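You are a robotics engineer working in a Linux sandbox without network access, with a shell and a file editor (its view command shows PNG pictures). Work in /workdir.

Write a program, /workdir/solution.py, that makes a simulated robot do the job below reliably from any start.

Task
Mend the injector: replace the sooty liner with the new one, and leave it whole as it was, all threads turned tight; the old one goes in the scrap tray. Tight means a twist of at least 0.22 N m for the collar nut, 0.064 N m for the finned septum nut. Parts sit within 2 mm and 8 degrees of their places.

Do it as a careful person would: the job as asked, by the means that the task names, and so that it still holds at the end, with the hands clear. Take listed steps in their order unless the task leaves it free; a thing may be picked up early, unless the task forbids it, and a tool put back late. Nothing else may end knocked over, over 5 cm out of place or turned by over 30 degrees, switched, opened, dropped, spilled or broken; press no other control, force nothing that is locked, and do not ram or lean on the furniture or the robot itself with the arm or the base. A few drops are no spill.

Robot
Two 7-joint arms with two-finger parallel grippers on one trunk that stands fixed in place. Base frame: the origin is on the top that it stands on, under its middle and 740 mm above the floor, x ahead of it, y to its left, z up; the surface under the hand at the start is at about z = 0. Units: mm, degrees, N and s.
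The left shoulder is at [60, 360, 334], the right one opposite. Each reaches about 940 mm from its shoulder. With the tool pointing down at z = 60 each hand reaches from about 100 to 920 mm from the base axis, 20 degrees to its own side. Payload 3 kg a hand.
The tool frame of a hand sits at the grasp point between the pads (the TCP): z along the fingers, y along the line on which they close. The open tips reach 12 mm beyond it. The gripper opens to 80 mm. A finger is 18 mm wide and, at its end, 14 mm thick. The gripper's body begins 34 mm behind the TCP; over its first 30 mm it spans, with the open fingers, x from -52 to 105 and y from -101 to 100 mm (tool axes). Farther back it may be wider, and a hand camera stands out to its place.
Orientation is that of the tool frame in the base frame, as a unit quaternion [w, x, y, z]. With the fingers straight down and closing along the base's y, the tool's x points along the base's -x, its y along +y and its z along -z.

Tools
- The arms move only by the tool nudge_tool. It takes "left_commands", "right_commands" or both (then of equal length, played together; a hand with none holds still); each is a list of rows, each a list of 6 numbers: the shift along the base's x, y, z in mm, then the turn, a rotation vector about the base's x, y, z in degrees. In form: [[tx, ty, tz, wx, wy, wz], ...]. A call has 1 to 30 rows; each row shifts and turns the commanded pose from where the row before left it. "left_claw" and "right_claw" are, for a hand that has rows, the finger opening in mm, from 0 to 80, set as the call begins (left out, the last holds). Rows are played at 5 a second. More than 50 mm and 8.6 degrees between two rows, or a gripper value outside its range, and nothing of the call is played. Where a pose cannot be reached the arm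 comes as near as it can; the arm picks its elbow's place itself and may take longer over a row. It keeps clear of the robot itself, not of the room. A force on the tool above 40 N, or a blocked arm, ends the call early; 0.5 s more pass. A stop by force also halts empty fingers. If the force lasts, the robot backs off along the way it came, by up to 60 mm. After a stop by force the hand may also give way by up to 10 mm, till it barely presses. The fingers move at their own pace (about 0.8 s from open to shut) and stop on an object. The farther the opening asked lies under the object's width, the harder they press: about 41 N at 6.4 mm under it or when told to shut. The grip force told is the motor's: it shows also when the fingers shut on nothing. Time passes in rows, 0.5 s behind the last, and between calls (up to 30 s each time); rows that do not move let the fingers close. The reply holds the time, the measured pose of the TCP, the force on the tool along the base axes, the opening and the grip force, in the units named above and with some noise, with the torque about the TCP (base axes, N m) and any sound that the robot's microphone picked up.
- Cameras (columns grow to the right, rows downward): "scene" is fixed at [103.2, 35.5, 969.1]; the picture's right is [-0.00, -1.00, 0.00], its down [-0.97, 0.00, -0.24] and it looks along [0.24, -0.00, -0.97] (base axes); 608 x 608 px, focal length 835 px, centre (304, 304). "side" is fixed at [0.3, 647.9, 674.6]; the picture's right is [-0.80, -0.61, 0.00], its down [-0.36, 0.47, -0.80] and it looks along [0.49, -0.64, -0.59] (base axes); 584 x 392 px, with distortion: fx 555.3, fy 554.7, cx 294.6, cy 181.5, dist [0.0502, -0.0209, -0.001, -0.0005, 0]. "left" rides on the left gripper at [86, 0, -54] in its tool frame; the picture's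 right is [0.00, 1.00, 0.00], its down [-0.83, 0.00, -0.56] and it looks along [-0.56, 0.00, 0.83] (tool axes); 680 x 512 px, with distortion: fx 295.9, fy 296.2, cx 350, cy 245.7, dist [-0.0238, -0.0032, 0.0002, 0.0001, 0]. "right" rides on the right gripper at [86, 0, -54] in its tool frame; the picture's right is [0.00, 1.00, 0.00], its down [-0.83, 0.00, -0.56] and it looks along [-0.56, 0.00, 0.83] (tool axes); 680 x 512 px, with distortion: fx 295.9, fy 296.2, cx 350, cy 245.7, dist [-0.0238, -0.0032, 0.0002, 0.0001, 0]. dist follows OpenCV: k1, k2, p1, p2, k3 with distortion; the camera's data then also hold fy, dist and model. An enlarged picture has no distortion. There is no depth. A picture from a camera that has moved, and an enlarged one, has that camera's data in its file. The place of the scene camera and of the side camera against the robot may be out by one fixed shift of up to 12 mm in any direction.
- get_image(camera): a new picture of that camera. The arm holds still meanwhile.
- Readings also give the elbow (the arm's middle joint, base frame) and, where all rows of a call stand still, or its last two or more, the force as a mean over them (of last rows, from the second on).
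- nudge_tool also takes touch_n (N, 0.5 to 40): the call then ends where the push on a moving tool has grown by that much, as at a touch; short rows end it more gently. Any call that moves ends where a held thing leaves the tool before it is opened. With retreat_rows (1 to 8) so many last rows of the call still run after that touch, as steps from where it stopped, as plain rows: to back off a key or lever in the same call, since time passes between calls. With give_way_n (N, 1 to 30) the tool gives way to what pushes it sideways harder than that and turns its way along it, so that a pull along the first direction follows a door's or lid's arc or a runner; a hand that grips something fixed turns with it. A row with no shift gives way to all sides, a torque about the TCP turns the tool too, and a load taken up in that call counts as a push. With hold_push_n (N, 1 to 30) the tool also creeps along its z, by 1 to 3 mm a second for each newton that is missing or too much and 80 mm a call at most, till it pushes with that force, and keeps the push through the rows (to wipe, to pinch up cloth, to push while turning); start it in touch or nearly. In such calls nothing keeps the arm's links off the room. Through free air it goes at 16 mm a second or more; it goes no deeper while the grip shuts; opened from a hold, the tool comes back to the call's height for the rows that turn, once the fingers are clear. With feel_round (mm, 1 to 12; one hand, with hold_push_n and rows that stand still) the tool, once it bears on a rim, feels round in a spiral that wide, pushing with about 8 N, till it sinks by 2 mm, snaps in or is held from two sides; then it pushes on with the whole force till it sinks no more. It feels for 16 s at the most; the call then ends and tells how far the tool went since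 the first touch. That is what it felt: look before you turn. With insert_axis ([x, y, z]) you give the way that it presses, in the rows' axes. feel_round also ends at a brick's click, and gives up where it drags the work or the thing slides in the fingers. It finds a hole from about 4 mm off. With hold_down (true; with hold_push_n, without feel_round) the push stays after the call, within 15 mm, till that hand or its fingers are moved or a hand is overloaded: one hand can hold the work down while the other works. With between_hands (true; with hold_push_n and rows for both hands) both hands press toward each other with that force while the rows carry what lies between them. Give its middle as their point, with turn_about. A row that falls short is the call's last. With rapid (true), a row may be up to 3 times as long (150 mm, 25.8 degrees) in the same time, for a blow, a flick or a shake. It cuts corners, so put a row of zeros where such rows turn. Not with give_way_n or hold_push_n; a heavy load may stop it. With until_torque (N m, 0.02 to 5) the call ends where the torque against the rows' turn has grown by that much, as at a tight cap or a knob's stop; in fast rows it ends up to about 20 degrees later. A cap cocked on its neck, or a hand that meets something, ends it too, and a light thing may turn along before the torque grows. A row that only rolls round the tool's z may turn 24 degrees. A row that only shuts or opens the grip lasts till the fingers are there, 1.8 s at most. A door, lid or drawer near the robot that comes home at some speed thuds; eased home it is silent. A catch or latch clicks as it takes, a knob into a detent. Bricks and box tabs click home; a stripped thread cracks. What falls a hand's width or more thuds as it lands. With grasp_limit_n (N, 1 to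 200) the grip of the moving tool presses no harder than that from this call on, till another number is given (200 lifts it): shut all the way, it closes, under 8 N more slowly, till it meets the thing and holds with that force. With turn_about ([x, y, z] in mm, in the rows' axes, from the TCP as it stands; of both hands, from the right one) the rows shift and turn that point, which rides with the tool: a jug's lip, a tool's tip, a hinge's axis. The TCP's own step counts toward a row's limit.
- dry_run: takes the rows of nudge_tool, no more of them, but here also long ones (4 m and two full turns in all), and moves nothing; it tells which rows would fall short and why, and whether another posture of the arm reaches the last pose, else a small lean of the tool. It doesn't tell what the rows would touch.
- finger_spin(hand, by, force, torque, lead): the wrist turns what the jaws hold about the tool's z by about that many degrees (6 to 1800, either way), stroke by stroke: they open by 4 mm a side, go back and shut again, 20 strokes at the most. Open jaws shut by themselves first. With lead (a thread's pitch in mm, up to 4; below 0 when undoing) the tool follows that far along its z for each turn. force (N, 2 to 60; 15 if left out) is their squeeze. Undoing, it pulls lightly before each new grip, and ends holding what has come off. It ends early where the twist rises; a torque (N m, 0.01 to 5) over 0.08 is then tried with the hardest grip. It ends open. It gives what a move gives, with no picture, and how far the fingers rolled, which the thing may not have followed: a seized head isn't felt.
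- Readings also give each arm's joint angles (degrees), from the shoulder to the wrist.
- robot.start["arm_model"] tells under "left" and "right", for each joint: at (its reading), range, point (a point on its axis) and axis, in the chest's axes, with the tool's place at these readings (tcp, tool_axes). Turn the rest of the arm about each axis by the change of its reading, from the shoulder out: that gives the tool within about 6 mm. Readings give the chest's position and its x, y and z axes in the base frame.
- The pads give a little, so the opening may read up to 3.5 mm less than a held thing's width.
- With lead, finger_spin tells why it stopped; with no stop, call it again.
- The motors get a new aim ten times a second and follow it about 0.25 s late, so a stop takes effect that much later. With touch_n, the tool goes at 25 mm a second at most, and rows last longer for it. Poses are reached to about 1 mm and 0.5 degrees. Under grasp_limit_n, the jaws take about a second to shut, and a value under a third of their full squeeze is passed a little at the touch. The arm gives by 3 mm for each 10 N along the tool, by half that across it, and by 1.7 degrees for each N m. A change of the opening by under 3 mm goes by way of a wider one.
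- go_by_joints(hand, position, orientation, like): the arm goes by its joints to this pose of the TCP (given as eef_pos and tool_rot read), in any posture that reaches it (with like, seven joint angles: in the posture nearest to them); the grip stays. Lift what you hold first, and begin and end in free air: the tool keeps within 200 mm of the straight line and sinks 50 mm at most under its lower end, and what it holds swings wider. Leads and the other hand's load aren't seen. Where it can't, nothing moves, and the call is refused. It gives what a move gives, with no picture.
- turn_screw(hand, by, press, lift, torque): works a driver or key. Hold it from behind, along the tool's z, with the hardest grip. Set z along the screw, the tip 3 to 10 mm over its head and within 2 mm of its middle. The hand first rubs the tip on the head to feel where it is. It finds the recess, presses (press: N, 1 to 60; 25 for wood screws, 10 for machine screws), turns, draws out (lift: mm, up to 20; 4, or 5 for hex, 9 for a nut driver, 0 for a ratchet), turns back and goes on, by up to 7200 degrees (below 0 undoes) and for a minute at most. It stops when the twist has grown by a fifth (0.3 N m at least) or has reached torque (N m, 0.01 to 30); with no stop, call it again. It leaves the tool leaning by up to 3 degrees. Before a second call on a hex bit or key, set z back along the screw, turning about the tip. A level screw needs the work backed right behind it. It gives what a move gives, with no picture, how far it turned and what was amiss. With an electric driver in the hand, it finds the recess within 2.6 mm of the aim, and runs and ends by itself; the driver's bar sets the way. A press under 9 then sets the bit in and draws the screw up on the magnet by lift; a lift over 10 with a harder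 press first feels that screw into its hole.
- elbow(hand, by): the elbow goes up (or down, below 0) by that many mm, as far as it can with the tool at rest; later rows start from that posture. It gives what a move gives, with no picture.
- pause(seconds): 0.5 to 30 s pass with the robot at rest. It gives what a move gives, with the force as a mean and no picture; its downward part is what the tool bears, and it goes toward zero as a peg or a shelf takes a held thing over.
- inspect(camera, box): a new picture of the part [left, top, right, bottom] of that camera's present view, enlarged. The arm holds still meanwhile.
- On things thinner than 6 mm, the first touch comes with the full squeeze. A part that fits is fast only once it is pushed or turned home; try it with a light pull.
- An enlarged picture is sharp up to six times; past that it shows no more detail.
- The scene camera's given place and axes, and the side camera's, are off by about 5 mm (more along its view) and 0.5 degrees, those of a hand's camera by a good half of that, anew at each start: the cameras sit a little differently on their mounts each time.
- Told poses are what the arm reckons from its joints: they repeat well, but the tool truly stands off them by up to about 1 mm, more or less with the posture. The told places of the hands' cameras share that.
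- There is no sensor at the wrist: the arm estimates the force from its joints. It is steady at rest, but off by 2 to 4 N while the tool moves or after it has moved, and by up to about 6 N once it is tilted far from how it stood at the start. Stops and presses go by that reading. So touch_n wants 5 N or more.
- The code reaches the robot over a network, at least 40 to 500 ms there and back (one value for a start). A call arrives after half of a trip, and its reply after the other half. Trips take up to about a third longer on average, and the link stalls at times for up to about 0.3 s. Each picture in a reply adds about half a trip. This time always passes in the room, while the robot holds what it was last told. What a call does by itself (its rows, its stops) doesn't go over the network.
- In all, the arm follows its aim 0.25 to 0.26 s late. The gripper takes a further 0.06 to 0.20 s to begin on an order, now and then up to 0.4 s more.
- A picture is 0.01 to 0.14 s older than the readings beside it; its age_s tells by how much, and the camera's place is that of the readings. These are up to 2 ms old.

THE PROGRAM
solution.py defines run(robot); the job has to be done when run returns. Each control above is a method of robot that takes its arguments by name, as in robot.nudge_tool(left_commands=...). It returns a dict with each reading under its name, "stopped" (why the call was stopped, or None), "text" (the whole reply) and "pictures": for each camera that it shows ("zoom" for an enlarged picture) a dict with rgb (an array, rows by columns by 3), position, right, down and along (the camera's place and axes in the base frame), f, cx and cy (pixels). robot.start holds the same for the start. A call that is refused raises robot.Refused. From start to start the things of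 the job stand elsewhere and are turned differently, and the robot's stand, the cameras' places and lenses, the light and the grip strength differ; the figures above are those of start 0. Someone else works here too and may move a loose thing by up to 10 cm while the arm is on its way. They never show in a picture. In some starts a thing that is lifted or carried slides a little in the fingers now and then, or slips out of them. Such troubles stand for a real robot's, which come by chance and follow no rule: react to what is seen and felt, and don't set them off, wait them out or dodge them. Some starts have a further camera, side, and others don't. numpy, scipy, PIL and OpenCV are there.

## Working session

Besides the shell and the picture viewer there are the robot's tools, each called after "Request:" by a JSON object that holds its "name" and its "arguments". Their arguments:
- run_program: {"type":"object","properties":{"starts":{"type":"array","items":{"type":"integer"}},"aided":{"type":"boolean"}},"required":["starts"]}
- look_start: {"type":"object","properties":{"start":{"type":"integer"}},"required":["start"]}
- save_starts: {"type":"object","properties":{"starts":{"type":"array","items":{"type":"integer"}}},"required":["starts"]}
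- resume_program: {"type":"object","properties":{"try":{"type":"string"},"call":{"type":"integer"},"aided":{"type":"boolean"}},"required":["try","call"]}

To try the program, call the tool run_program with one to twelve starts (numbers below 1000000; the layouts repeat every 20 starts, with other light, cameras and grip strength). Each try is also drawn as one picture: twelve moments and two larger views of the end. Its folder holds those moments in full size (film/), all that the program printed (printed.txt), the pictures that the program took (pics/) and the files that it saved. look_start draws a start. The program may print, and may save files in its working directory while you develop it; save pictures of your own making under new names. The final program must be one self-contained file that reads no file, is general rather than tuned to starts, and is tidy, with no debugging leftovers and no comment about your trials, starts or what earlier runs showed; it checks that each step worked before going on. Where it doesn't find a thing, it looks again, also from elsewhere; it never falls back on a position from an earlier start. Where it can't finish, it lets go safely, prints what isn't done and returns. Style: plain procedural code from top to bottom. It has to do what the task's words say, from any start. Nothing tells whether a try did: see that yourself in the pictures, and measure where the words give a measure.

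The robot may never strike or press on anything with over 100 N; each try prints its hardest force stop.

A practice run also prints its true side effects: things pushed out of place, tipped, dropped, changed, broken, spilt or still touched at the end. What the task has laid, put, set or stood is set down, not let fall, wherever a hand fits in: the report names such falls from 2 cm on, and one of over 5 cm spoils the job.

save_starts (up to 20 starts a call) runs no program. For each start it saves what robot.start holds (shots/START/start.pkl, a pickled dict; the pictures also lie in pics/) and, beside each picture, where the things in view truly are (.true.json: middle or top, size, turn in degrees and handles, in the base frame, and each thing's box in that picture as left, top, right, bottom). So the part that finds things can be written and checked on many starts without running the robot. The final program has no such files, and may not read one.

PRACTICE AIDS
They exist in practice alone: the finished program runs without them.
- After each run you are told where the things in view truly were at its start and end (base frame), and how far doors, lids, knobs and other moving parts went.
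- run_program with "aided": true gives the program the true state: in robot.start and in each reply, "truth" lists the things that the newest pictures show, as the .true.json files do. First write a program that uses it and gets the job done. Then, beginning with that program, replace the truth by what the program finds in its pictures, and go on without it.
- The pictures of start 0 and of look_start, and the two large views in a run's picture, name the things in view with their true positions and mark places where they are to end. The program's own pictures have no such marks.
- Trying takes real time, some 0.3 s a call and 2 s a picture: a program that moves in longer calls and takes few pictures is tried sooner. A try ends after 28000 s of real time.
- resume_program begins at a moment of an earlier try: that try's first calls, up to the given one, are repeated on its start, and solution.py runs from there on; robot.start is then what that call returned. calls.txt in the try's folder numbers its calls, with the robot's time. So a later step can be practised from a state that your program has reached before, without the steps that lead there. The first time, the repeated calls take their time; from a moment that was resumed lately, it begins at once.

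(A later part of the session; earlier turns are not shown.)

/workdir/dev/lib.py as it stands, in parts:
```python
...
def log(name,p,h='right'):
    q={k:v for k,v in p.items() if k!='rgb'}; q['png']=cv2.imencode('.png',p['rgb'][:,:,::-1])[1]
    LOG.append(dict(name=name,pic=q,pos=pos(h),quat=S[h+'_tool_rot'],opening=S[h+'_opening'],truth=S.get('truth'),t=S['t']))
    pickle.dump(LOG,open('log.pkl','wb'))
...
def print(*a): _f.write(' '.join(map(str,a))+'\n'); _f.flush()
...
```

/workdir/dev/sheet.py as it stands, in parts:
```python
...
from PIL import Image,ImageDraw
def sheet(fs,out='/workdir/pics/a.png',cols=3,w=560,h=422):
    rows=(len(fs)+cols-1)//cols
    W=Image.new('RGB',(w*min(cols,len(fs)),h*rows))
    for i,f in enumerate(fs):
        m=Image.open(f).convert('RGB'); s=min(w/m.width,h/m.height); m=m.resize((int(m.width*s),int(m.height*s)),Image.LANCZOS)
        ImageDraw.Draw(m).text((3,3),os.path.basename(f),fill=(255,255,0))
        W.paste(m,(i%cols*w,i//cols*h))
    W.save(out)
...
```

```bash
cd /workdir
python3 - <<'E'
import json,pickle,numpy as np,glob
for s in range(20):
    f=sorted(glob.glob(f'shots/{s}/**/*.true.json',recursive=True)); T={}
    for g in f:
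        A=json.load(open(g)); A=A['things'] if isinstance(A,dict) else A
        for a in A:
            if a['name'] not in T or 'centre' in a: T[a['name']]=a
    st=pickle.load(open(f'shots/{s}/start.pkl','rb'))
    def P(n):
        t=T.get(n); 
        return None if t is None else np.array(t.get('centre',t.get('top')))[:2]
    c=P('heat guard'); l=P('liner'); t=P('scrap tray')
    if s==0: print(list(T))
    sc=st['pictures']['scene']
    print(s,'inj',c,T['heat guard'].get('yaw'),'lin',l,'dL %.0f'%np.hypot(*(l-[60,360])),'tray',t,T['scrap tray'].get('yaw'),'dR %.0f'%np.hypot(*(t-[60,-360])),'leaf',P('injector leaflet'),T['injector leaflet'].get('yaw'),'cam',np.round(sc['position']).astype(int),sc['rgb'].shape[:2],round(sc['f']),'side' in st['pictures'])
E
```

```text
['injector base', 'liner', 'injector head', 'collar nut', 'finned septum nut', 'heat guard', 'scrap tray', 'injector leaflet', 'purple glove carton', 'green wipes box', 'new liner stand']
0 inj [385. 111.] -110.0 lin [348. 290.] dL 296 tray [ 327. -129.] -74.0 dR 353 leaf [601.  98.] -83.0 cam [103  36 969] (608, 608) 835 True
1 inj [240.  44.] -70.0 lin [332. 220.] dL 306 tray [ 322. -175.] -122.0 dR 321 leaf [593.  50.] -101.0 cam [  73   86 1024] (608, 608) 805 True
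2 inj [276.  74.] -116.0 lin [294. 261.] dL 254 tray [ 266. -115.] -101.0 dR 320 leaf [571. 120.] -88.0 cam [ 86  30 988] (608, 608) 812 True
3 inj [334.  61.] -94.0 lin [229. 225.] dL 216 tray [ 239. -138.] -121.0 dR 285 leaf [520.   3.] -86.0 cam [ 215 -128 1085] (608, 608) 835 True
4 inj [350. -13.] -65.0 lin [288. 182.] dL 289 tray [ 269. -203.] -96.0 dR 261 leaf [569.  13.] -93.0 cam [  47   99 1004] (608, 608) 707 True
5 inj [332. -74.] -49.0 lin [339. 118.] dL 369 tray [ 348. -262.] -103.0 dR 304 leaf [604. -18.] -86.0 cam [ -69   12 1298] (608, 608) 835 True
6 inj [248.  70.] -128.0 lin [198. 240.] dL 183 tray [ 203. -150.] -86.0 dR 254 leaf [464.  57.] -87.0 cam [-53  18 958] (608, 608) 631 True
7 inj [327. 115.] -118.0 lin [304. 278.] dL 257 tray [287. -90.] -80.0 dR 353 leaf [555.  99.] -95.0 cam [  66  153 1017] (608, 608) 835 True
8 inj [284.  65.] -150.0 lin [353. 262.] dL 309 tray [ 345. -124.] -109.0 dR 370 leaf [621. 173.] -90.0 cam [ 198  158 1005] (608, 608) 695 True
9 inj [320.  96.] -111.0 lin [335. 274.] dL 288 tray [342. -89.] -88.0 dR 391 leaf [591. 159.] -93.0 cam [ 80 -30 971] (608, 608) 786 True
10 inj [309.  67.] -60.0 lin [298. 240.] dL 267 tray [ 305. -121.] -97.0 dR 342 leaf [565.  47.] -89.0 cam [ -89  136 1321] (608, 608) 835 True
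11 inj [198. -42.] -123.0 lin [234. 130.] dL 288 tray [ 234. -248.] -79.0 dR 207 leaf [ 502. -107.] -84.0 cam [-181 -149 1272] (608, 608) 835 True
12 inj [341. -44.] -97.0 lin [301. 110.] dL 347 tray [ 305. -269.] -81.0 dR 261 leaf [ 570. -113.] -93.0 cam [442 -39 989] (608, 608) 835 True
13 inj [206. -20.] -105.0 lin [248. 140.] dL 289 tray [ 248. -274.] -104.0 dR 207 leaf [493. -63.] -88.0 cam [  10 -114  960] (608, 608) 829 True
14 inj [244.  79.] -144.0 lin [298. 240.] dL 267 tray [ 304. -191.] -81.0 dR 297 leaf [542.   1.] -86.0 cam [-136  192 1343] (608, 608) 835 True
15 inj [323. -70.] -99.0 lin [288. 123.] dL 329 tray [ 291. -289.] -73.0 dR 242 leaf [560. -93.] -94.0 cam [ -24 -161  944] (608, 608) 767 True
16 inj [181.  70.] -95.0 lin [148. 222.] dL 164 tray [ 127. -110.] -88.0 dR 259 leaf [405.  26.] -94.0 cam [ 229  -30 1077] (608, 608) 835 True
17 inj [330.  76.] -133.0 lin [299. 273.] dL 254 tray [ 297. -117.] -100.0 dR 339 leaf [563. 153.] -93.0 cam [  30   58 1002] (608, 608) 646 True
18 inj [208.  62.] -47.0 lin [340. 229.] dL 309 tray [ 356. -148.] -71.0 dR 364 leaf [624.  -6.] -90.0 cam [ -69   12 1359] (608, 608) 835 True
19 inj [380.  42.] -94.0 lin [331. 214.] dL 308 tray [ 305. -124.] -109.0 dR 340 leaf [600.  63.] -84.0 cam [ 250  -68 1043] (608, 608) 714 True
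```

```bash
cd /workdir; cat dev/sheet.py; python3 - <<'E'
import pickle,numpy as np,cv2
ims=[]
for s in range(20):
    st=pickle.load(open(f'shots/{s}/start.pkl','rb')); im=st['pictures']['scene']['rgb']
    im=cv2.resize(im,(380,int(380*im.shape[0]/im.shape[1])),interpolation=cv2.INTER_AREA); o=np.zeros((380,380,3),np.uint8); o[:im.shape[0]]=im[:380]
    cv2.putText(o,str(s),(5,25),0,.9,(255,0,0),2); ims.append(o)
a=np.vstack([np.hstack(ims[i:i+5]) for i in range(0,20,5)]); cv2.imwrite('pics/a.png',a[:,:,::-1])
E
```

```text
import sys,glob,os
from PIL import Image,ImageDraw
def sheet(fs,out='/workdir/pics/a.png',cols=3,w=560,h=422):
    rows=(len(fs)+cols-1)//cols
    W=Image.new('RGB',(w*min(cols,len(fs)),h*rows))
    for i,f in enumerate(fs):
        m=Image.open(f).convert('RGB'); s=min(w/m.width,h/m.height); m=m.resize((int(m.width*s),int(m.height*s)),Image.LANCZOS)
        ImageDraw.Draw(m).text((3,3),os.path.basename(f),fill=(255,255,0))
        W.paste(m,(i%cols*w,i//cols*h))
    W.save(out)
if __name__=='__main__':
    a=sys.argv[1:]
    cols=int(os.environ.get('C',3)); w=int(os.environ.get('W',560))
    if not a:
        d=sorted(glob.glob('/workdir/runs/*'))[-1]; a=sorted(glob.glob(d+'/z_*.png')+glob.glob(d+'/*/z_*.png'))
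    sheet(a,cols=cols,w=w,h=int(w*512/680))
```

View /workdir/pics/a.png

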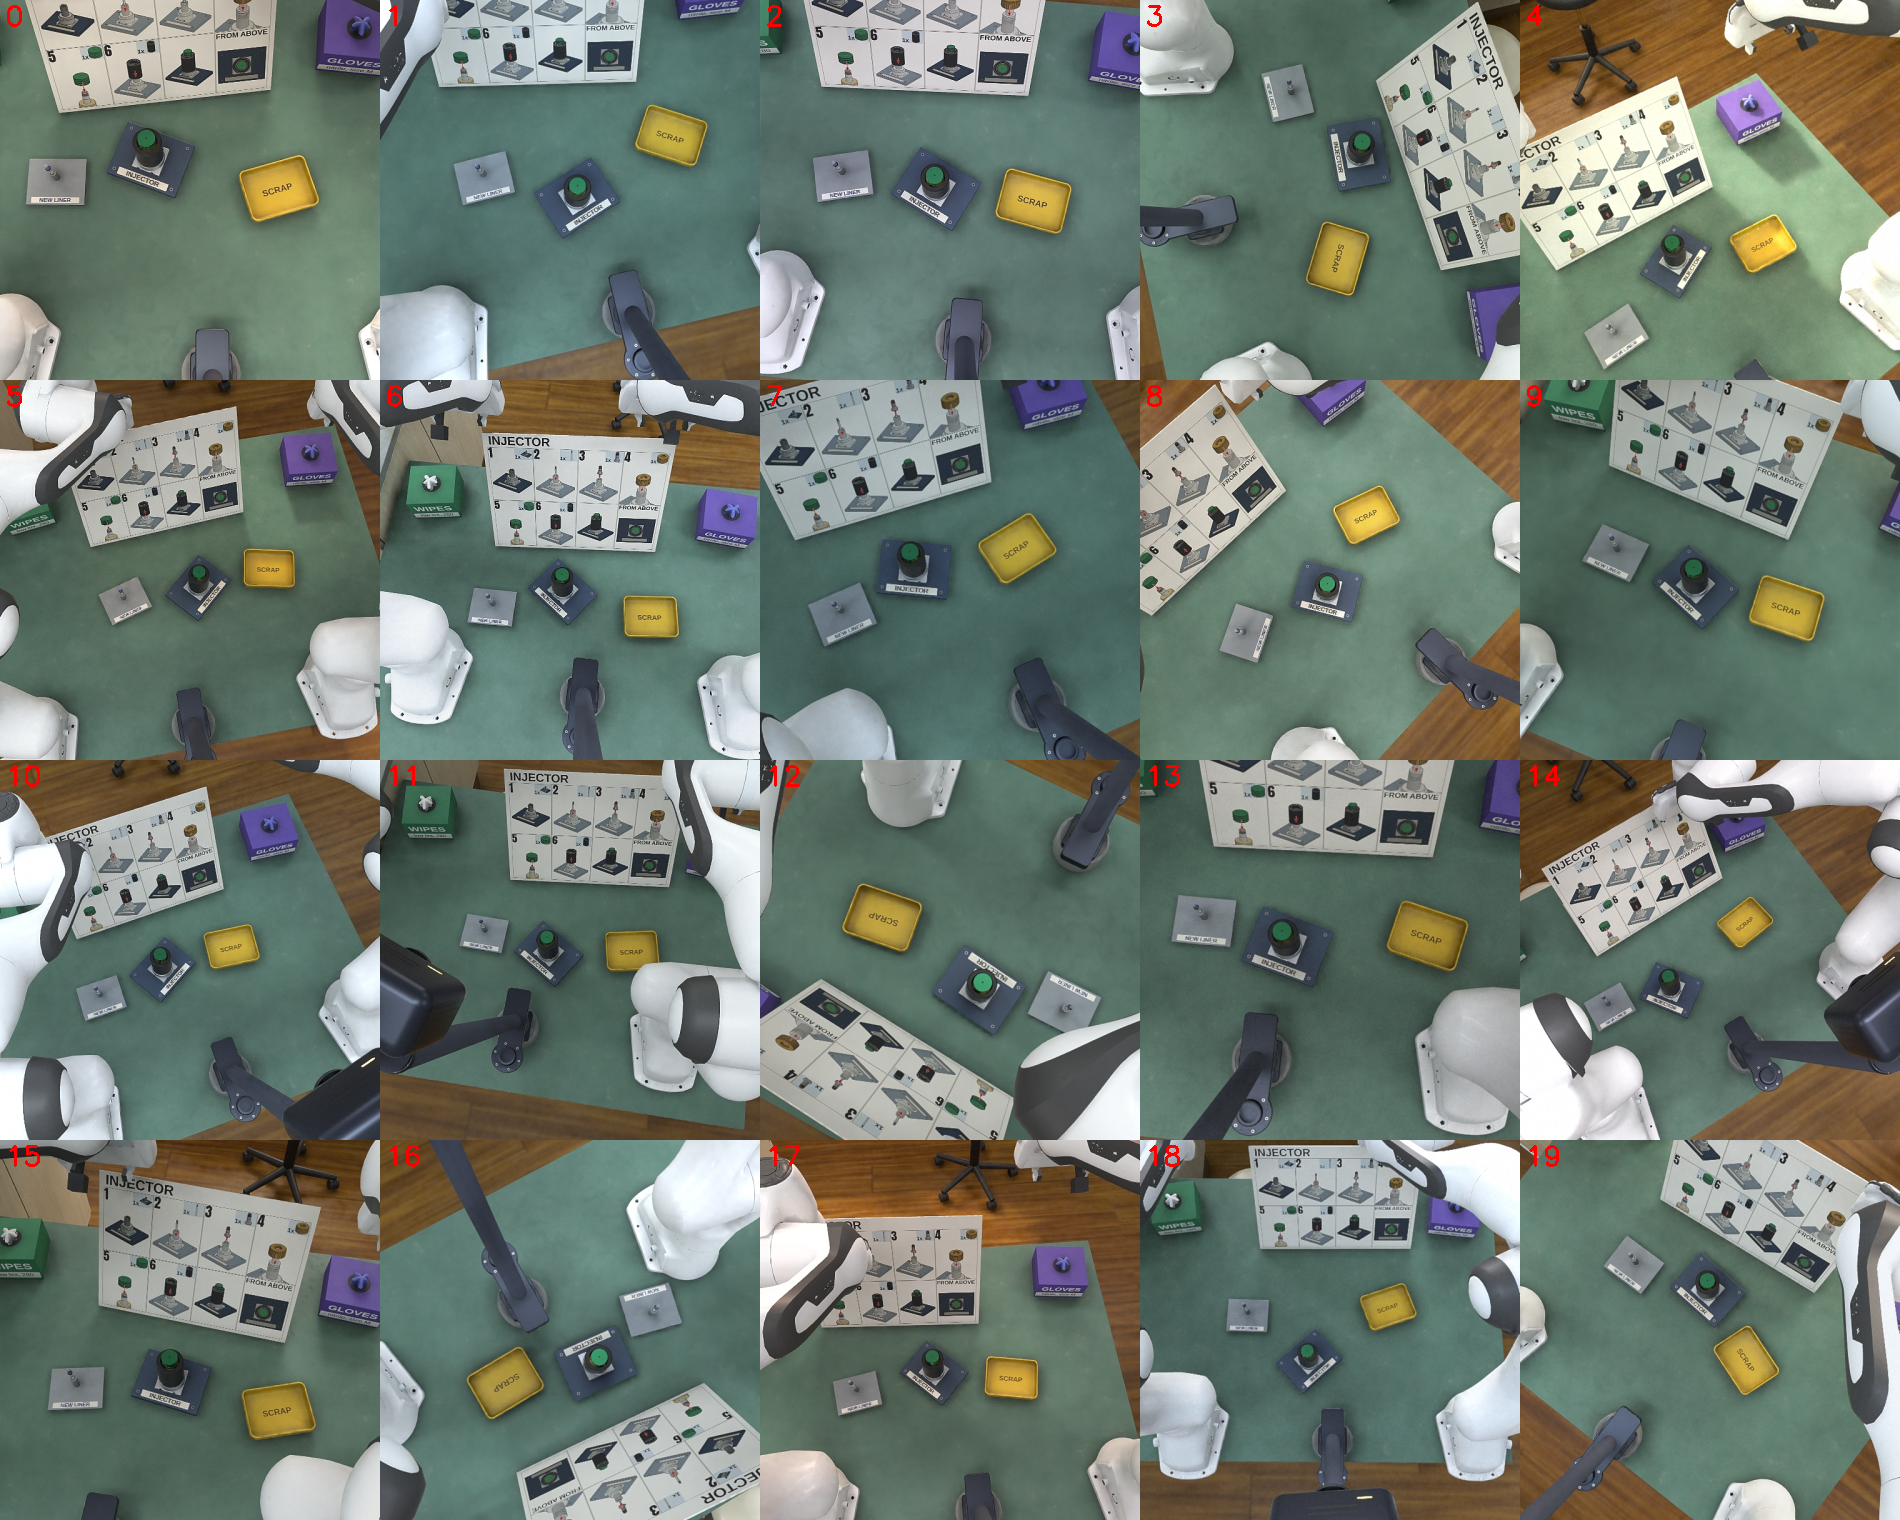

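```bash
cd /workdir; cat dev/s1.py | head -60; python3 - <<'E'
import pickle,numpy as np,cv2
L=pickle.load(open('runs/011_start3/log.pkl','rb'))
ims=[]
for e in L:
    im=cv2.imdecode(e['pic']['png'],1); print(e['name'],im.shape,np.round(e['pos']),{k:v for k,v in e['pic'].items() if k in('f','fy','cx','cy','dist','model','age_s')})
    if e['name']=='scene': continue
    im=cv2.resize(im,(476,358),interpolation=cv2.INTER_AREA); cv2.putText(im,e['name'],(5,20),0,.7,(0,0,255),2); ims.append(im)
while len(ims)%4: ims.append(ims[0]*0)
cv2.imwrite('pics/a.png',np.vstack([np.hstack(ims[i:i+4]) for i in range(0,len(ims),4)]))
E
```

```text
def run(robot):
    init(robot); h='right'; T=truth()
    c=np.array(T['heat guard']['centre']); c[2]=0
    l=np.array(T['liner']['centre']); l[2]=0
    A=S['truth']['things'] if isinstance(S['truth'],dict) else S['truth']
    t=np.array([a for a in A if a['name']=='scrap tray' and 'top' in a][0]['top']); t[2]=0
    lf=T['injector leaflet']['centre']
    pl=pos('left'); pr=pos(h)
    both([pl[0],pl[1],400],down(0),[pr[0],pr[1],max(pr[2],330)],down(0))
    both([400,490,430],down(0),[330,-200,330],down(0))
    log('scene',pic('scene','scene')); log('over',pic(h,'over'))
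    move(h,c+[0,0,185],down(0),step=48,tag='look'); print(S['right_joint angles'])
    log('nutfull',pic(h,'nutfull'))
    log('nut',zoom(h,c+[0,0,131],24,'nut0'))
    roll(h,110); log('nut',zoom(h,c+[0,0,131],24,'nut1'))
    roll(h,-180); log('nut',zoom(h,c+[0,0,131],24,'nut2'))
    move(h,c+[0,0,150],down(0),tag='look'); log('nut',zoom(h,c+[0,0,131],24,'nut3')); truth('base')
    c2=np.array(truth()['heat guard']['centre']); c2[2]=0
    if np.linalg.norm(c2-c)>3: print('MOVED',c2-c); c=c2; move(h,c+[0,0,160])
    move(h,c+[0,0,104],step=25,tag='down')
    grip(h,0,grasp_limit_n=25)
    rel(h,(0,0,108),n=6,tag='lift'); log('heldguard',pic(h,'heldguard')); truth('guard')
    best=None
    for x in range(170,460,10):
        for y in range(-150,260,10):
            p=np.array([x,y,0.]); m=min(np.linalg.norm(p-c)-140,np.linalg.norm(p-l)-110,np.linalg.norm(p-t)-115,lf[0]-96-45-x,np.hypot(x,y)-170,np.hypot(x-60,y+360)-330,np.hypot(x-60,y-360)-230)
            sc=min(m,15)-0.05*np.linalg.norm(p-c)
            if best is None or sc>best[0]: best=(sc,p,m)
    p=best[1]; print('spot',best)
    move(h,p+[0,0,212],tag='carry'); move(h,p+[0,0,76],tag='lower'); log('heldguard',pic(h,'heldguard2')); truth('guard')
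    rel(h,(0,0,-20),n=4,touch_n=6,tag='touch'); grip(h,80)
    move(h,p+[0,0,135],tag='up'); log('guardfull',pic(h,'guardfull')); truth('guard')
    move(h,p+[0,0,220],tag='up')
    move(h,t+[30,0,220],step=48,tag='tray'); log('tray',pic(h,'tray')); truth('tray')
    move(h,l+[0,0,220],step=48,tag='stand',claw=24); log('standfull',pic(h,'standfull')); print(S['right_joint angles'])
    l2=np.array(truth()['liner']['centre']); l2[2]=0
    if np.linalg.norm(l2-l)>3: print('MOVED',l2-l); l=l2
    move(h,l+[0,0,120],tag='stand'); log('liner',zoom(h,l+[0,0,70],26,'liner')); truth('liner')
    l2=np.array(truth()['liner']['centre']); l2[2]=0
    if np.linalg.norm(l2-l)>3: print('MOVED',l2-l); l=l2; move(h,l+[0,0,120],tag='stand')
    move(h,l+[0,0,85.5],step=15,tag='down'); grip(h,0,grasp_limit_n=15)
    rel(h,(0,0,140),n=6,tag='lift'); log('heldliner',zoom(h,pos(h)+[0,0,-40],46,'heldliner')); truth('liner')
    move(h,c+[0,0,226],tag='carry'); log('heldliner',zoom(h,pos(h)+[0,0,-40],46,'heldliner2')); truth(True)
    print('WALL',S['w0'],time.time())
scene (608, 608, 3) [ 330. -200.  329.] {'f': 835.2, 'cx': 304.0, 'cy': 304.0, 'age_s': 0.084}
over (512, 680, 3) [ 330. -200.  329.] {'f': 295.9, 'cx': 350.0, 'cy': 245.7, 'fy': 296.2, 'dist': array([-0.0238, -0.0032,  0.0002,  0.0001,  0.    ]), 'model': 'radial', 'age_s': 0.018}
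nutfull (512, 680, 3) [333.  61. 185.] {'f': 295.9, 'cx': 350.0, 'cy': 245.7, 'fy': 296.2, 'dist': array([-0.0238, -0.0032,  0.0002,  0.0001,  0.    ]), 'model': 'radial', 'age_s': 0.029}
nut (513, 680, 3) [333.  61. 185.] {'f': 1464.5, 'cx': 342.4, 'cy': 143.4, 'age_s': 0.041}
nut (513, 680, 3) [334.  61. 185.] {'f': 1453.9, 'cx': 344.9, 'cy': 149.1, 'age_s': 0.03}
nut (513, 680, 3) [334.  61. 185.] {'f': 1464.5, 'cx': 337.4, 'cy': 143.4, 'age_s': 0.016}
nut (513, 680, 3) [334.  61. 150.] {'f': 1147.0, 'cx': 344.0, 'cy': -62.6, 'age_s': 0.024}
heldguard (512, 680, 3) [334.  61. 212.] {'f': 295.9, 'cx': 350.0, 'cy': 245.7, 'fy': 296.2, 'dist': array([-0.0238, -0.0032,  0.0002,  0.0001,  0.    ]), 'model': 'radial', 'age_s': 0.047}
heldguard (512, 680, 3) [181.  80.  76.] {'f': 295.9, 'cx': 350.0, 'cy': 245.7, 'fy': 296.2, 'dist': array([-0.0238, -0.0032,  0.0002,  0.0001,  0.    ]), 'model': 'radial', 'age_s': 0.022}
guardfull (512, 680, 3) [180.  80. 134.] {'f': 295.9, 'cx': 350.0, 'cy': 245.7, 'fy': 296.2, 'dist': array([-0.0238, -0.0032,  0.0002,  0.0001,  0.    ]), 'model': 'radial', 'age_s': 0.028}
tray (512, 680, 3) [ 268. -138.  220.] {'f': 295.9, 'cx': 350.0, 'cy': 245.7, 'fy': 296.2, 'dist': array([-0.0238, -0.0032,  0.0002,  0.0001,  0.    ]), 'model': 'radial', 'age_s': 0.02}
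standfull (512, 680, 3) [228. 225. 220.] {'f': 295.9, 'cx': 350.0, 'cy': 245.7, 'fy': 296.2, 'dist': array([-0.0238, -0.0032,  0.0002,  0.0001,  0.    ]), 'model': 'radial', 'age_s': 0.032}
liner (513, 680, 3) [229. 226. 120.] {'f': 1319.7, 'cx': 348.9, 'cy': 134.2, 'age_s': 0.043}
heldliner (513, 680, 3) [228. 225. 226.] {'f': 692.2, 'cx': 341.2, 'cy': 156.1, 'age_s': 0.037}
heldliner (513, 680, 3) [334.  61. 226.] {'f': 692.2, 'cx': 341.2, 'cy': 156.1, 'age_s': 0.022}
```

View /workdir/pics/a.png

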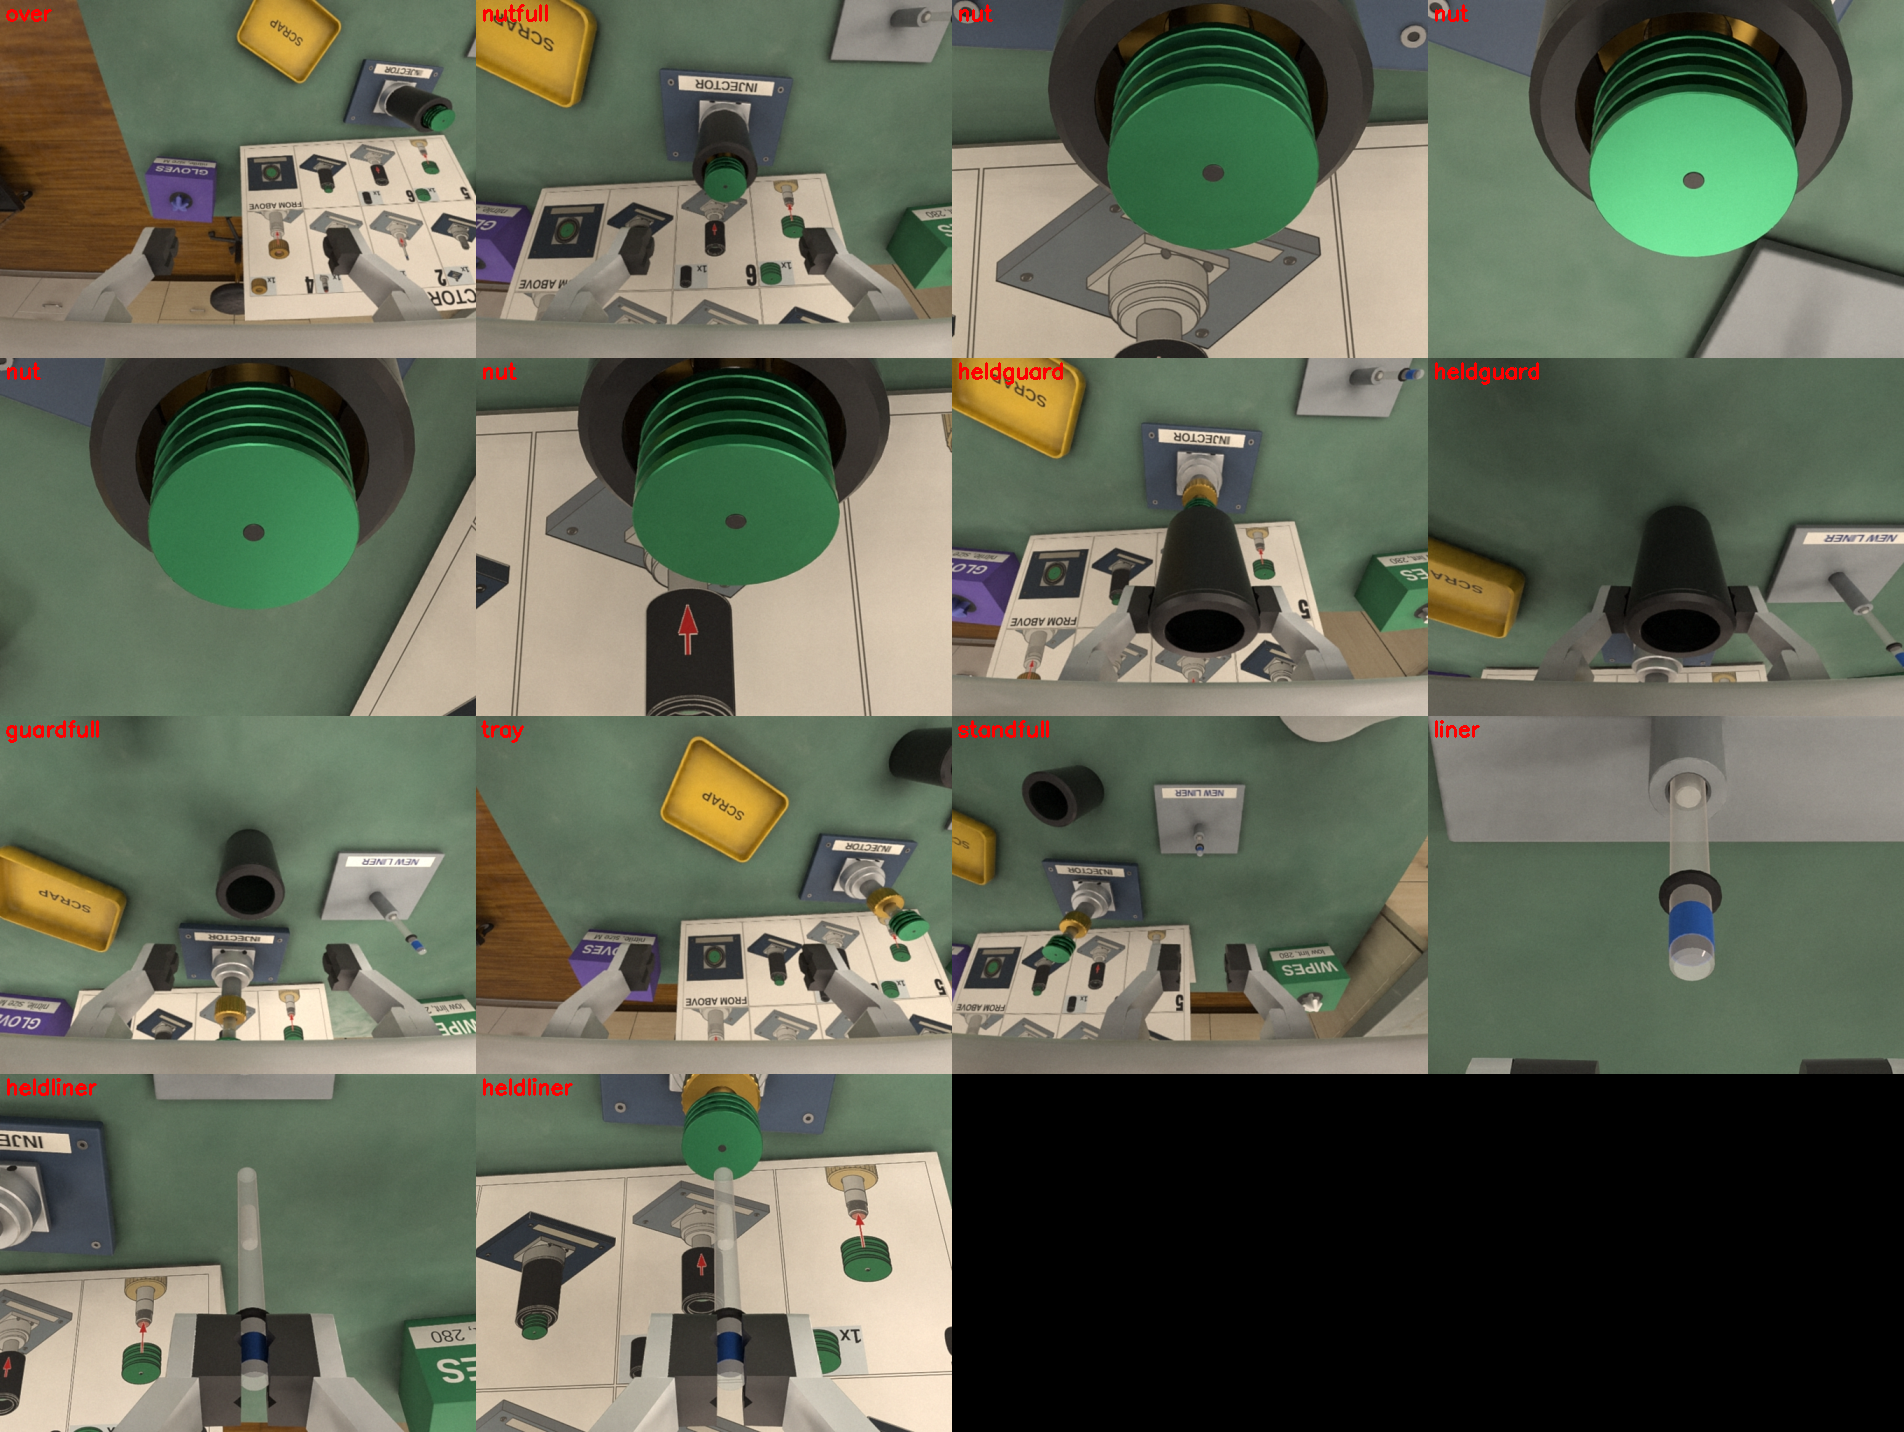

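```bash
cd /workdir; ls runs/00[6-9]*/z_* runs/010*/z_* | tr '\n' ' '; cat dev/e6.py dev/e7.py | head -120
```

```text
runs/006_start0/z_a0.png runs/006_start0/z_a1.png runs/006_start0/z_a2.png runs/006_start0/z_a3.png runs/006_start0/z_a4.png runs/006_start0/z_a5.png runs/006_start0/z_a6.png runs/006_start0/z_a7.png runs/007_start0/z_0.png runs/007_start0/z_1.png runs/007_start0/z_2.png runs/007_start0/z_3.png runs/007_start0/z_4.png runs/007_start0/z_5.png runs/008_start0/z_0.png runs/008_start0/z_1.png runs/008_start0/z_2.png runs/008_start0/z_3.png runs/008_start0/z_4_50.png runs/008_start0/z_4_65.png runs/008_start0/z_4_78.png runs/008_start0/z_5.png runs/008_start0/z_6.png runs/008_start0/z_7.png runs/008_start0/z_8.png runs/008_start0/z_9.png runs/008_start0/z_a.png runs/009_start0/z_0.png runs/009_start0/z_1.png runs/009_start0/z_2.png runs/009_start0/z_3.png runs/009_start0/z_4.png runs/009_start0/z_5.png runs/009_start0/z_6.png runs/009_start0/z_7.png runs/010_start0/z_a0.png runs/010_start0/z_a1.png runs/010_start0/z_a2.png runs/010_start0/z_a3.png runs/010_start0/z_a4.png runs/010_start0/z_b.png def run(robot):
    init(robot); h='right'; c=np.array([384.5,111,0])
    call('pause',h,seconds=0.5); CMD[h]=[c+[0.5,0,115],down(80)]
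    move(h,c+[0,0,99],down(0),claw=20,astep=8,tag='down')
    zoom(h,c+[0,0,92],22,'0')
    grip(h,0,grasp_limit_n=12)
    for k in range(2): rel(h,(0,0,4),n=2,tag='pull')
    rel(h,(0,0,70),n=7,tag='lift')
    zoom(h,pos(h)+[0,0,-45],42,'1'); truth('sooty')
    zoom(h,c+[0,0,84],20,'2')
    t=np.array([327.,-129,0]); th=35; ps=70
    d=-np.array([np.cos(np.radians(ps)),np.sin(np.radians(ps)),0]); d=-d; ps=ps+180-360+0
    d=np.array([-0.6,-0.8,0]); ps=np.degrees(np.arctan2(-d[1],-d[0]))
    tip=t+d*38+[0,0,6]
    def at(a): return tip+77*(-d*np.sin(np.radians(a))+np.array([0,0,np.cos(np.radians(a))]))
    move(h,at(th)+[0,0,110],down(ps,th),tag='tray'); print(S['right_joint angles'])
    move(h,at(th)+[0,0,6],tag='low'); truth('sooty')
    zoom('side',t+[0,0,30],70,'3')
    move(h,at(th),tag='low2',grasp_limit_n=4,step=3)
    for a in(50,65,78):
        move(h,at(a),step=5,tag='arc'); zoom('side',t+[0,0,30],70,'4_%d'%a); truth('sooty,tray')
    grip(h,16)
    rel(h,(0,0,150),n=4,tag='up')
    l=np.array([348.,290,0])
    move(h,c+[0,0,200],down(0),step=50,tag='via'); truth('sooty')
    move(h,l+[0,0,130],down(0),step=50,tag='over')
    zoom(h,l+[0,0,65],32,'5')
    move(h,l+[0,0,85],step=15,tag='down')
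    grip(h,0,grasp_limit_n=12)
    rel(h,(0,0,45),n=5,tag='lift'); rel(h,(0,0,45),n=2,tag='lift')
    move(h,c+[0,0,165],tag='over',settle=2)
    zoom(h,c+[0,0,125],42,'6'); truth('liner')
    zoom(h,c+[0,0,86],12,'7')
    zoom('side',c+[0,0,110],40,'8')
    rel(h,(0,0,-14),n=7,touch_n=5,tag='ins')
    pic(h,'9'); truth('liner')
    if not S['stopped']:
        rel(h,(0,0,-58),n=12,touch_n=7,tag='ins')
    zoom(h,c+[0,0,92],22,'a'); truth('liner')
def run(robot):
    init(robot); h='right'; c=np.array([384.5,111,0]); g='left'
    call('pause',h,seconds=0.5); CMD[h]=[c+[0,0,200],down(0)]; CMD[g]=[np.array([400.,400,220]),down(-91.3)]
    move(g,[350,520,220],tag='park')
    l=np.array([348.,290,0])
    move(h,l+[0,0,130],down(0),step=50,tag='over')
    zoom(h,l+[0,0,65],32,'0')
    move(h,l+[0,0,85.5],step=15,tag='down')
    grip(h,0,grasp_limit_n=12)
    rel(h,(0,0,45),n=5,tag='lift'); rel(h,(0,0,45),n=2,tag='lift')
    move(h,c+[0,0,165],tag='over',settle=2)
    zoom(h,c+[0,0,125],42,'1'); truth('liner')
    zoom(h,c+[0,0,86],12,'2')
    rel(h,(0,0,-14),n=4,touch_n=5,tag='ins')
    if not S['stopped']:
        rel(h,(0,0,-56),n=12,touch_n=7,tag='ins')
    zoom(h,c+[0,0,92],22,'3'); truth('liner')
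    grip(h,20)
    rel(h,(0,0,40),n=2); zoom(h,c+[0,0,92],20,'4'); truth('liner')
    move(h,[400,-150,220],step=50,tag='away')
    h='left'
    move(h,c+[0.5,0,190],step=50,tag='over')
    move(h,c+[0.5,0,158],step=50,tag='over'); zoom(h,c+[0,0,105],25,'5')
    rel(h,(0,0,-36),n=9,touch_n=7,tag='ins'); zoom('side',c+[0,0,105],40,'6'); truth('head,collar,septum')
    grip(h,46)
    zoom(h,c+[0,0,100],35,'7');truth('head,collar,septum')
```

```bash
cd /workdir; C=4 W=476 python3 dev/sheet.py runs/007_start0/z_{2,3,4,5}.png runs/008_start0/z_{0,1,2}.png runs/009_start0/z_{2,3,4,5,6}.png
```

```text
(no output)
```

View /workdir/pics/a.png

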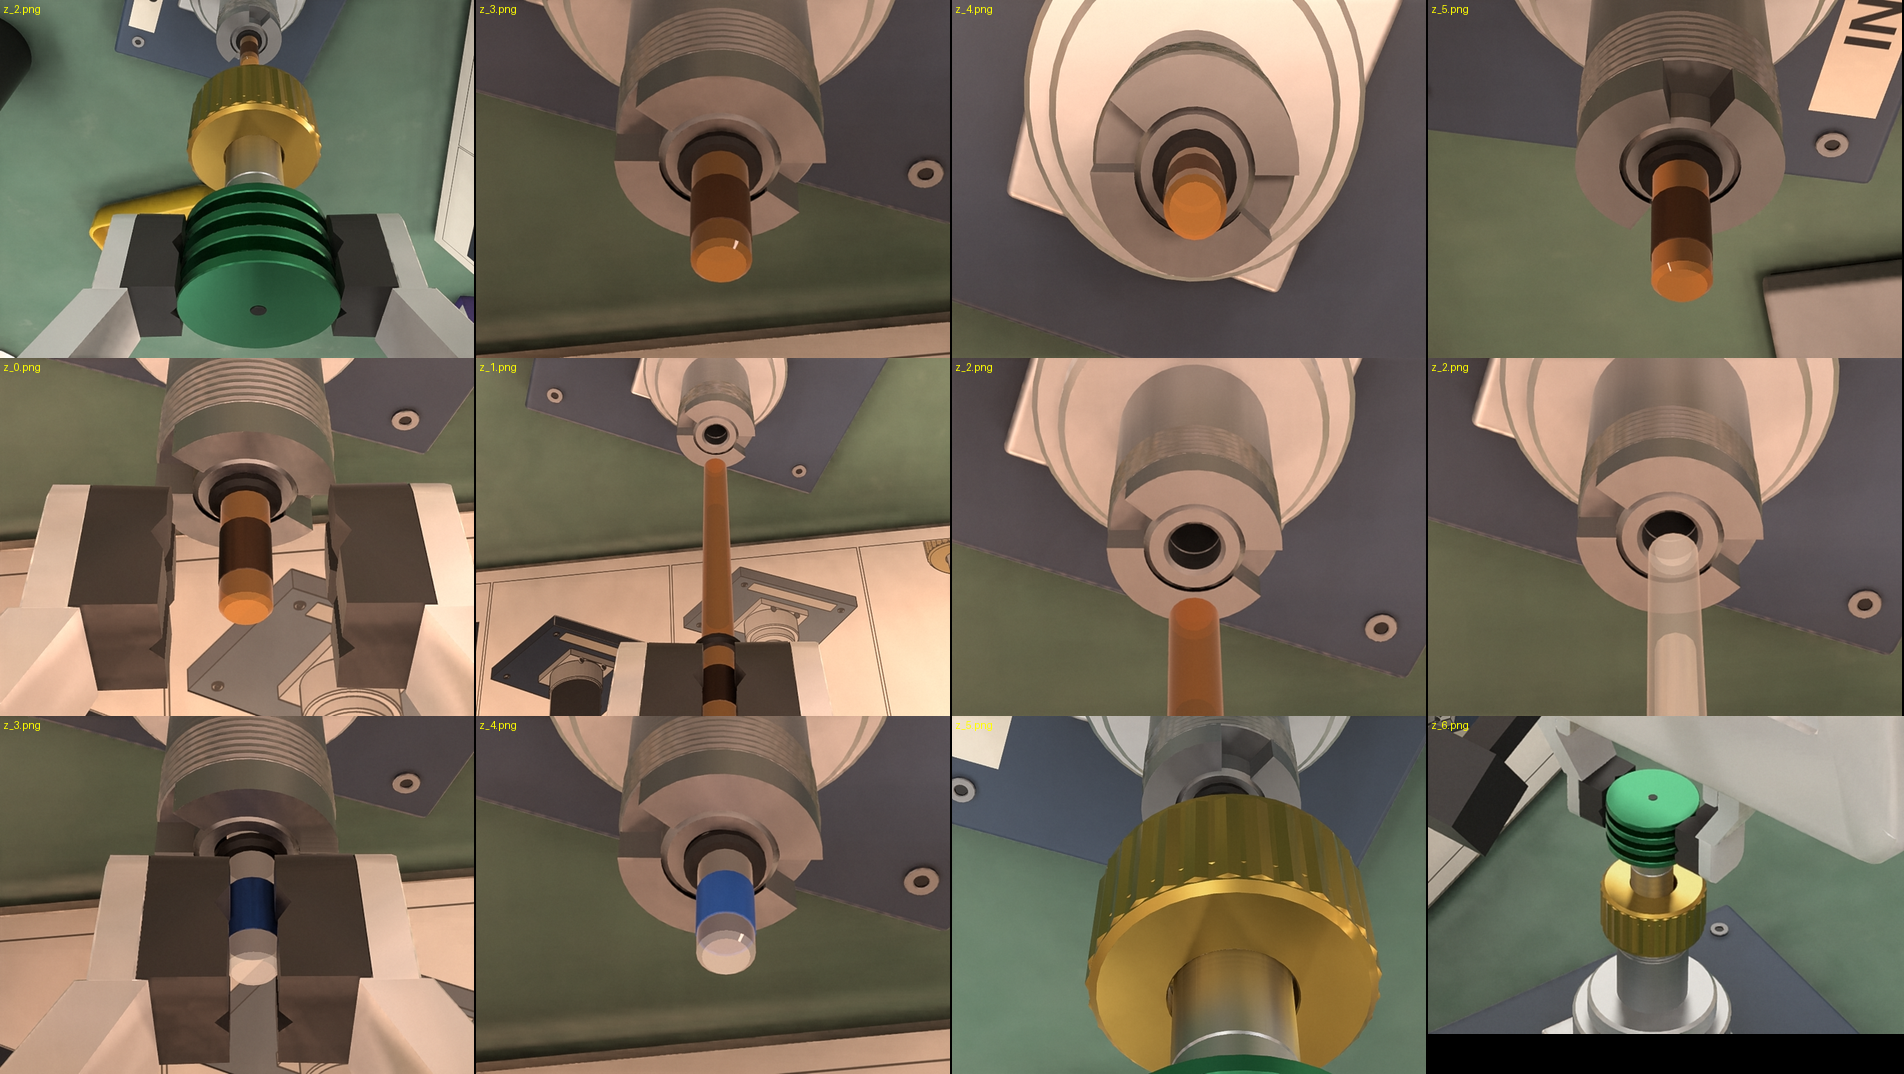

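```bash
cd /workdir; cat > dev/vz.py <<'E'
import pickle,json,glob,numpy as np,cv2
def shots(s):
    st=pickle.load(open(f'/workdir/shots/{s}/start.pkl','rb')); T={}
    for g in sorted(glob.glob(f'/workdir/shots/{s}/**/*.true.json',recursive=True)):
        A=json.load(open(g)); A=A['things'] if isinstance(A,dict) else A
        for a in A:
            if a['name'] not in T or 'centre' in a: T[a['name']]=a
    return st,T
def xy(T,n): t=T[n]; return np.array(t.get('centre',t.get('top')),float)[:2]
def logs(d):
    L=pickle.load(open(d+'/log.pkl','rb'))
    for e in L: e['pic']['rgb']=cv2.imdecode(e['pic']['png'],1)[:,:,::-1].copy()
    return L
def grid(ims,cols,w=None,out='/workdir/pics/a.png'):
    w=w or ims[0].shape[1]; h=int(w*ims[0].shape[0]/ims[0].shape[1]); o=[]
    for m in ims:
        m=np.clip(m,0,255).astype(np.uint8)
        if m.ndim==2: m=np.dstack([m]*3)
        o.append(cv2.resize(m,(w,h),interpolation=cv2.INTER_AREA))
    while len(o)%cols: o.append(o[0]*0)
    cv2.imwrite(out,np.vstack([np.hstack(o[i:i+cols]) for i in range(0,len(o),cols)])[:,:,::-1])
E
python3 - <<'E'
import sys; sys.path.insert(0,'dev')
from vz import *
def plan(v,c,z,half,step):
    a=np.arange(-half,half+step/2,step); X,Y=np.meshgrid(a+c[0],a+c[1]); d=np.dstack([X,Y,np.full_like(X,z)])-v['position']
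    w=d@v['along']; u=v['cx']+v['f']*(d@v['right'])/w-.5; t=v['cy']+v['f']*(d@v['down'])/w-.5
    return cv2.remap(v['rgb'].astype(np.float32),u.astype(np.float32),t.astype(np.float32),cv2.INTER_LINEAR)
ims=[]
for s in range(20):
    st,T=shots(s); v=st['pictures']['scene']
    P=plan(v,(280,0),4,380,2); L=np.log(P+4); r=L[...,0]-L[...,1]; b=L[...,2]-L[...,1]
    g=(r<-.1)&(P.sum(2)>0); m=np.array([np.median(r[g]),np.median(b[g]),np.median(L[...,1][g])])
    def col(c,z,half):
        Q=np.log(plan(v,c,z,half,1)+4).reshape(-1,3); Q=np.c_[Q[:,0]-Q[:,1],Q[:,2]-Q[:,1],Q[:,1]]-m; return Q
    st_=np.median(col(xy(T,'liner'),8,30),0); tr=np.median(col(xy(T,'scrap tray'),4,30),0)
    q=col(xy(T,'heat guard'),8,50); nav=np.median(q[q[:,1]>np.percentile(q[:,1],75)],0)
    q=col(xy(T,'heat guard'),131,25); gr=np.median(q[q[:,0]<np.percentile(q[:,0],12)],0)
    print(s,'dist' in v,'mat',m.round(2),'sd',r[g].std().round(2),'stand',st_.round(2),'navy',nav.round(2),'tray',tr.round(2),'nut',gr.round(2))
    ims.append(np.dstack([128+(r-m[0])*160,128+(L[...,1]-m[2])*60,128+(b-m[1])*160])[::-1,::-1].transpose(1,0,2))
grid(ims,5,380)
print(T['new liner stand'],T['scrap tray'],T['injector base'],T['injector leaflet'])
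E
```

```text
0 False mat [-0.19 -0.16  4.81] sd 0.05 stand [0.2  0.14 0.09] navy [ 0.08  0.31 -0.51] tray [ 0.41 -0.85  0.4 ] nut [-0.62 -0.26 -0.1 ]
1 False mat [-0.31 -0.04  4.78] sd 0.07 stand [0.19 0.14 0.2 ] navy [ 0.09  0.3  -0.35] tray [ 0.43 -0.88  0.39] nut [-0.62 -0.26  0.13]
2 False mat [-0.24 -0.05  4.8 ] sd 0.05 stand [0.19 0.14 0.08] navy [ 0.09  0.31 -0.46] tray [ 0.41 -0.78  0.41] nut [-0.62 -0.27  0.03]
3 False mat [-0.26 -0.13  4.73] sd 0.05 stand [0.19 0.14 0.14] navy [ 0.08  0.3  -0.44] tray [ 0.41 -0.74  0.41] nut [-0.64 -0.27  0.04]
4 False mat [-0.2  -0.22  4.96] sd 0.05 stand [0.17 0.17 0.15] navy [ 0.07  0.32 -0.49] tray [ 0.43 -0.85  0.32] nut [-0.6  -0.27 -0.22]
5 False mat [-0.22 -0.14  4.68] sd 0.06 stand [0.23 0.12 0.21] navy [ 0.09  0.3  -0.48] tray [ 0.46 -0.91  0.36] nut [-0.65 -0.26 -0.13]
6 False mat [-0.28 -0.07  4.82] sd 0.06 stand [0.2  0.13 0.08] navy [ 0.08  0.31 -0.56] tray [ 0.43 -0.82  0.35] nut [-0.63 -0.3  -0.13]
7 False mat [-0.32 -0.06  4.65] sd 0.07 stand [0.2  0.14 0.12] navy [ 0.08  0.31 -0.45] tray [ 0.44 -0.89  0.44] nut [-0.64 -0.27 -0.08]
8 False mat [-0.22 -0.12  4.95] sd 0.04 stand [ 0.19  0.14 -0.  ] navy [ 0.09  0.3  -0.43] tray [ 0.38 -0.79  0.39] nut [-0.61 -0.26  0.08]
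9 False mat [-0.28 -0.12  4.71] sd 0.05 stand [0.2  0.14 0.06] navy [ 0.08  0.31 -0.52] tray [ 0.42 -0.85  0.42] nut [-0.62 -0.27 -0.1 ]
10 False mat [-0.28 -0.07  4.74] sd 0.05 stand [0.19 0.15 0.15] navy [ 0.08  0.31 -0.45] tray [ 0.43 -0.87  0.42] nut [-0.62 -0.28 -0.14]
11 False mat [-0.27 -0.1   4.62] sd 0.08 stand [0.19 0.15 0.25] navy [ 0.09  0.31 -0.47] tray [ 0.43 -0.87  0.32] nut [-0.63 -0.27  0.04]
12 False mat [-0.25 -0.1   4.73] sd 0.05 stand [0.18 0.14 0.25] navy [ 0.08  0.29 -0.41] tray [ 0.41 -0.79  0.36] nut [-0.64 -0.24  0.37]
13 False mat [-0.25 -0.11  4.6 ] sd 0.06 stand [0.19 0.15 0.24] navy [ 0.1   0.3  -0.43] tray [ 0.43 -0.87  0.36] nut [-0.64 -0.27  0.07]
14 False mat [-0.23 -0.09  4.72] sd 0.04 stand [0.19 0.15 0.1 ] navy [ 0.08  0.31 -0.45] tray [ 0.43 -0.87  0.42] nut [-0.62 -0.27 -0.11]
15 False mat [-0.24 -0.13  4.64] sd 0.09 stand [0.2  0.15 0.19] navy [ 0.08  0.33 -0.53] tray [ 0.43 -0.85  0.37] nut [-0.62 -0.29 -0.15]
16 False mat [-0.27 -0.07  4.77] sd 0.06 stand [0.19 0.14 0.2 ] navy [ 0.08  0.3  -0.56] tray [ 0.41 -0.7   0.26] nut [-0.64 -0.26  0.26]
17 False mat [-0.18 -0.14  4.71] sd 0.04 stand [0.19 0.14 0.09] navy [ 0.09  0.3  -0.52] tray [ 0.42 -0.85  0.44] nut [-0.61 -0.28 -0.02]
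18 False mat [-0.28 -0.07  4.7 ] sd 0.05 stand [0.2  0.14 0.13] navy [ 0.09  0.31 -0.46] tray [ 0.43 -0.86  0.37] nut [-0.63 -0.26  0.07]
19 False mat [-0.24 -0.11  4.83] sd 0.05 stand [0.2  0.14 0.11] navy [ 0.1   0.29 -0.51] tray [ 0.41 -0.74  0.32] nut [-0.63 -0.26 -0.06]Traceback (most recent call last):
  File "<stdin>", line 20, in <module>
KeyError: 'new liner stand'
```

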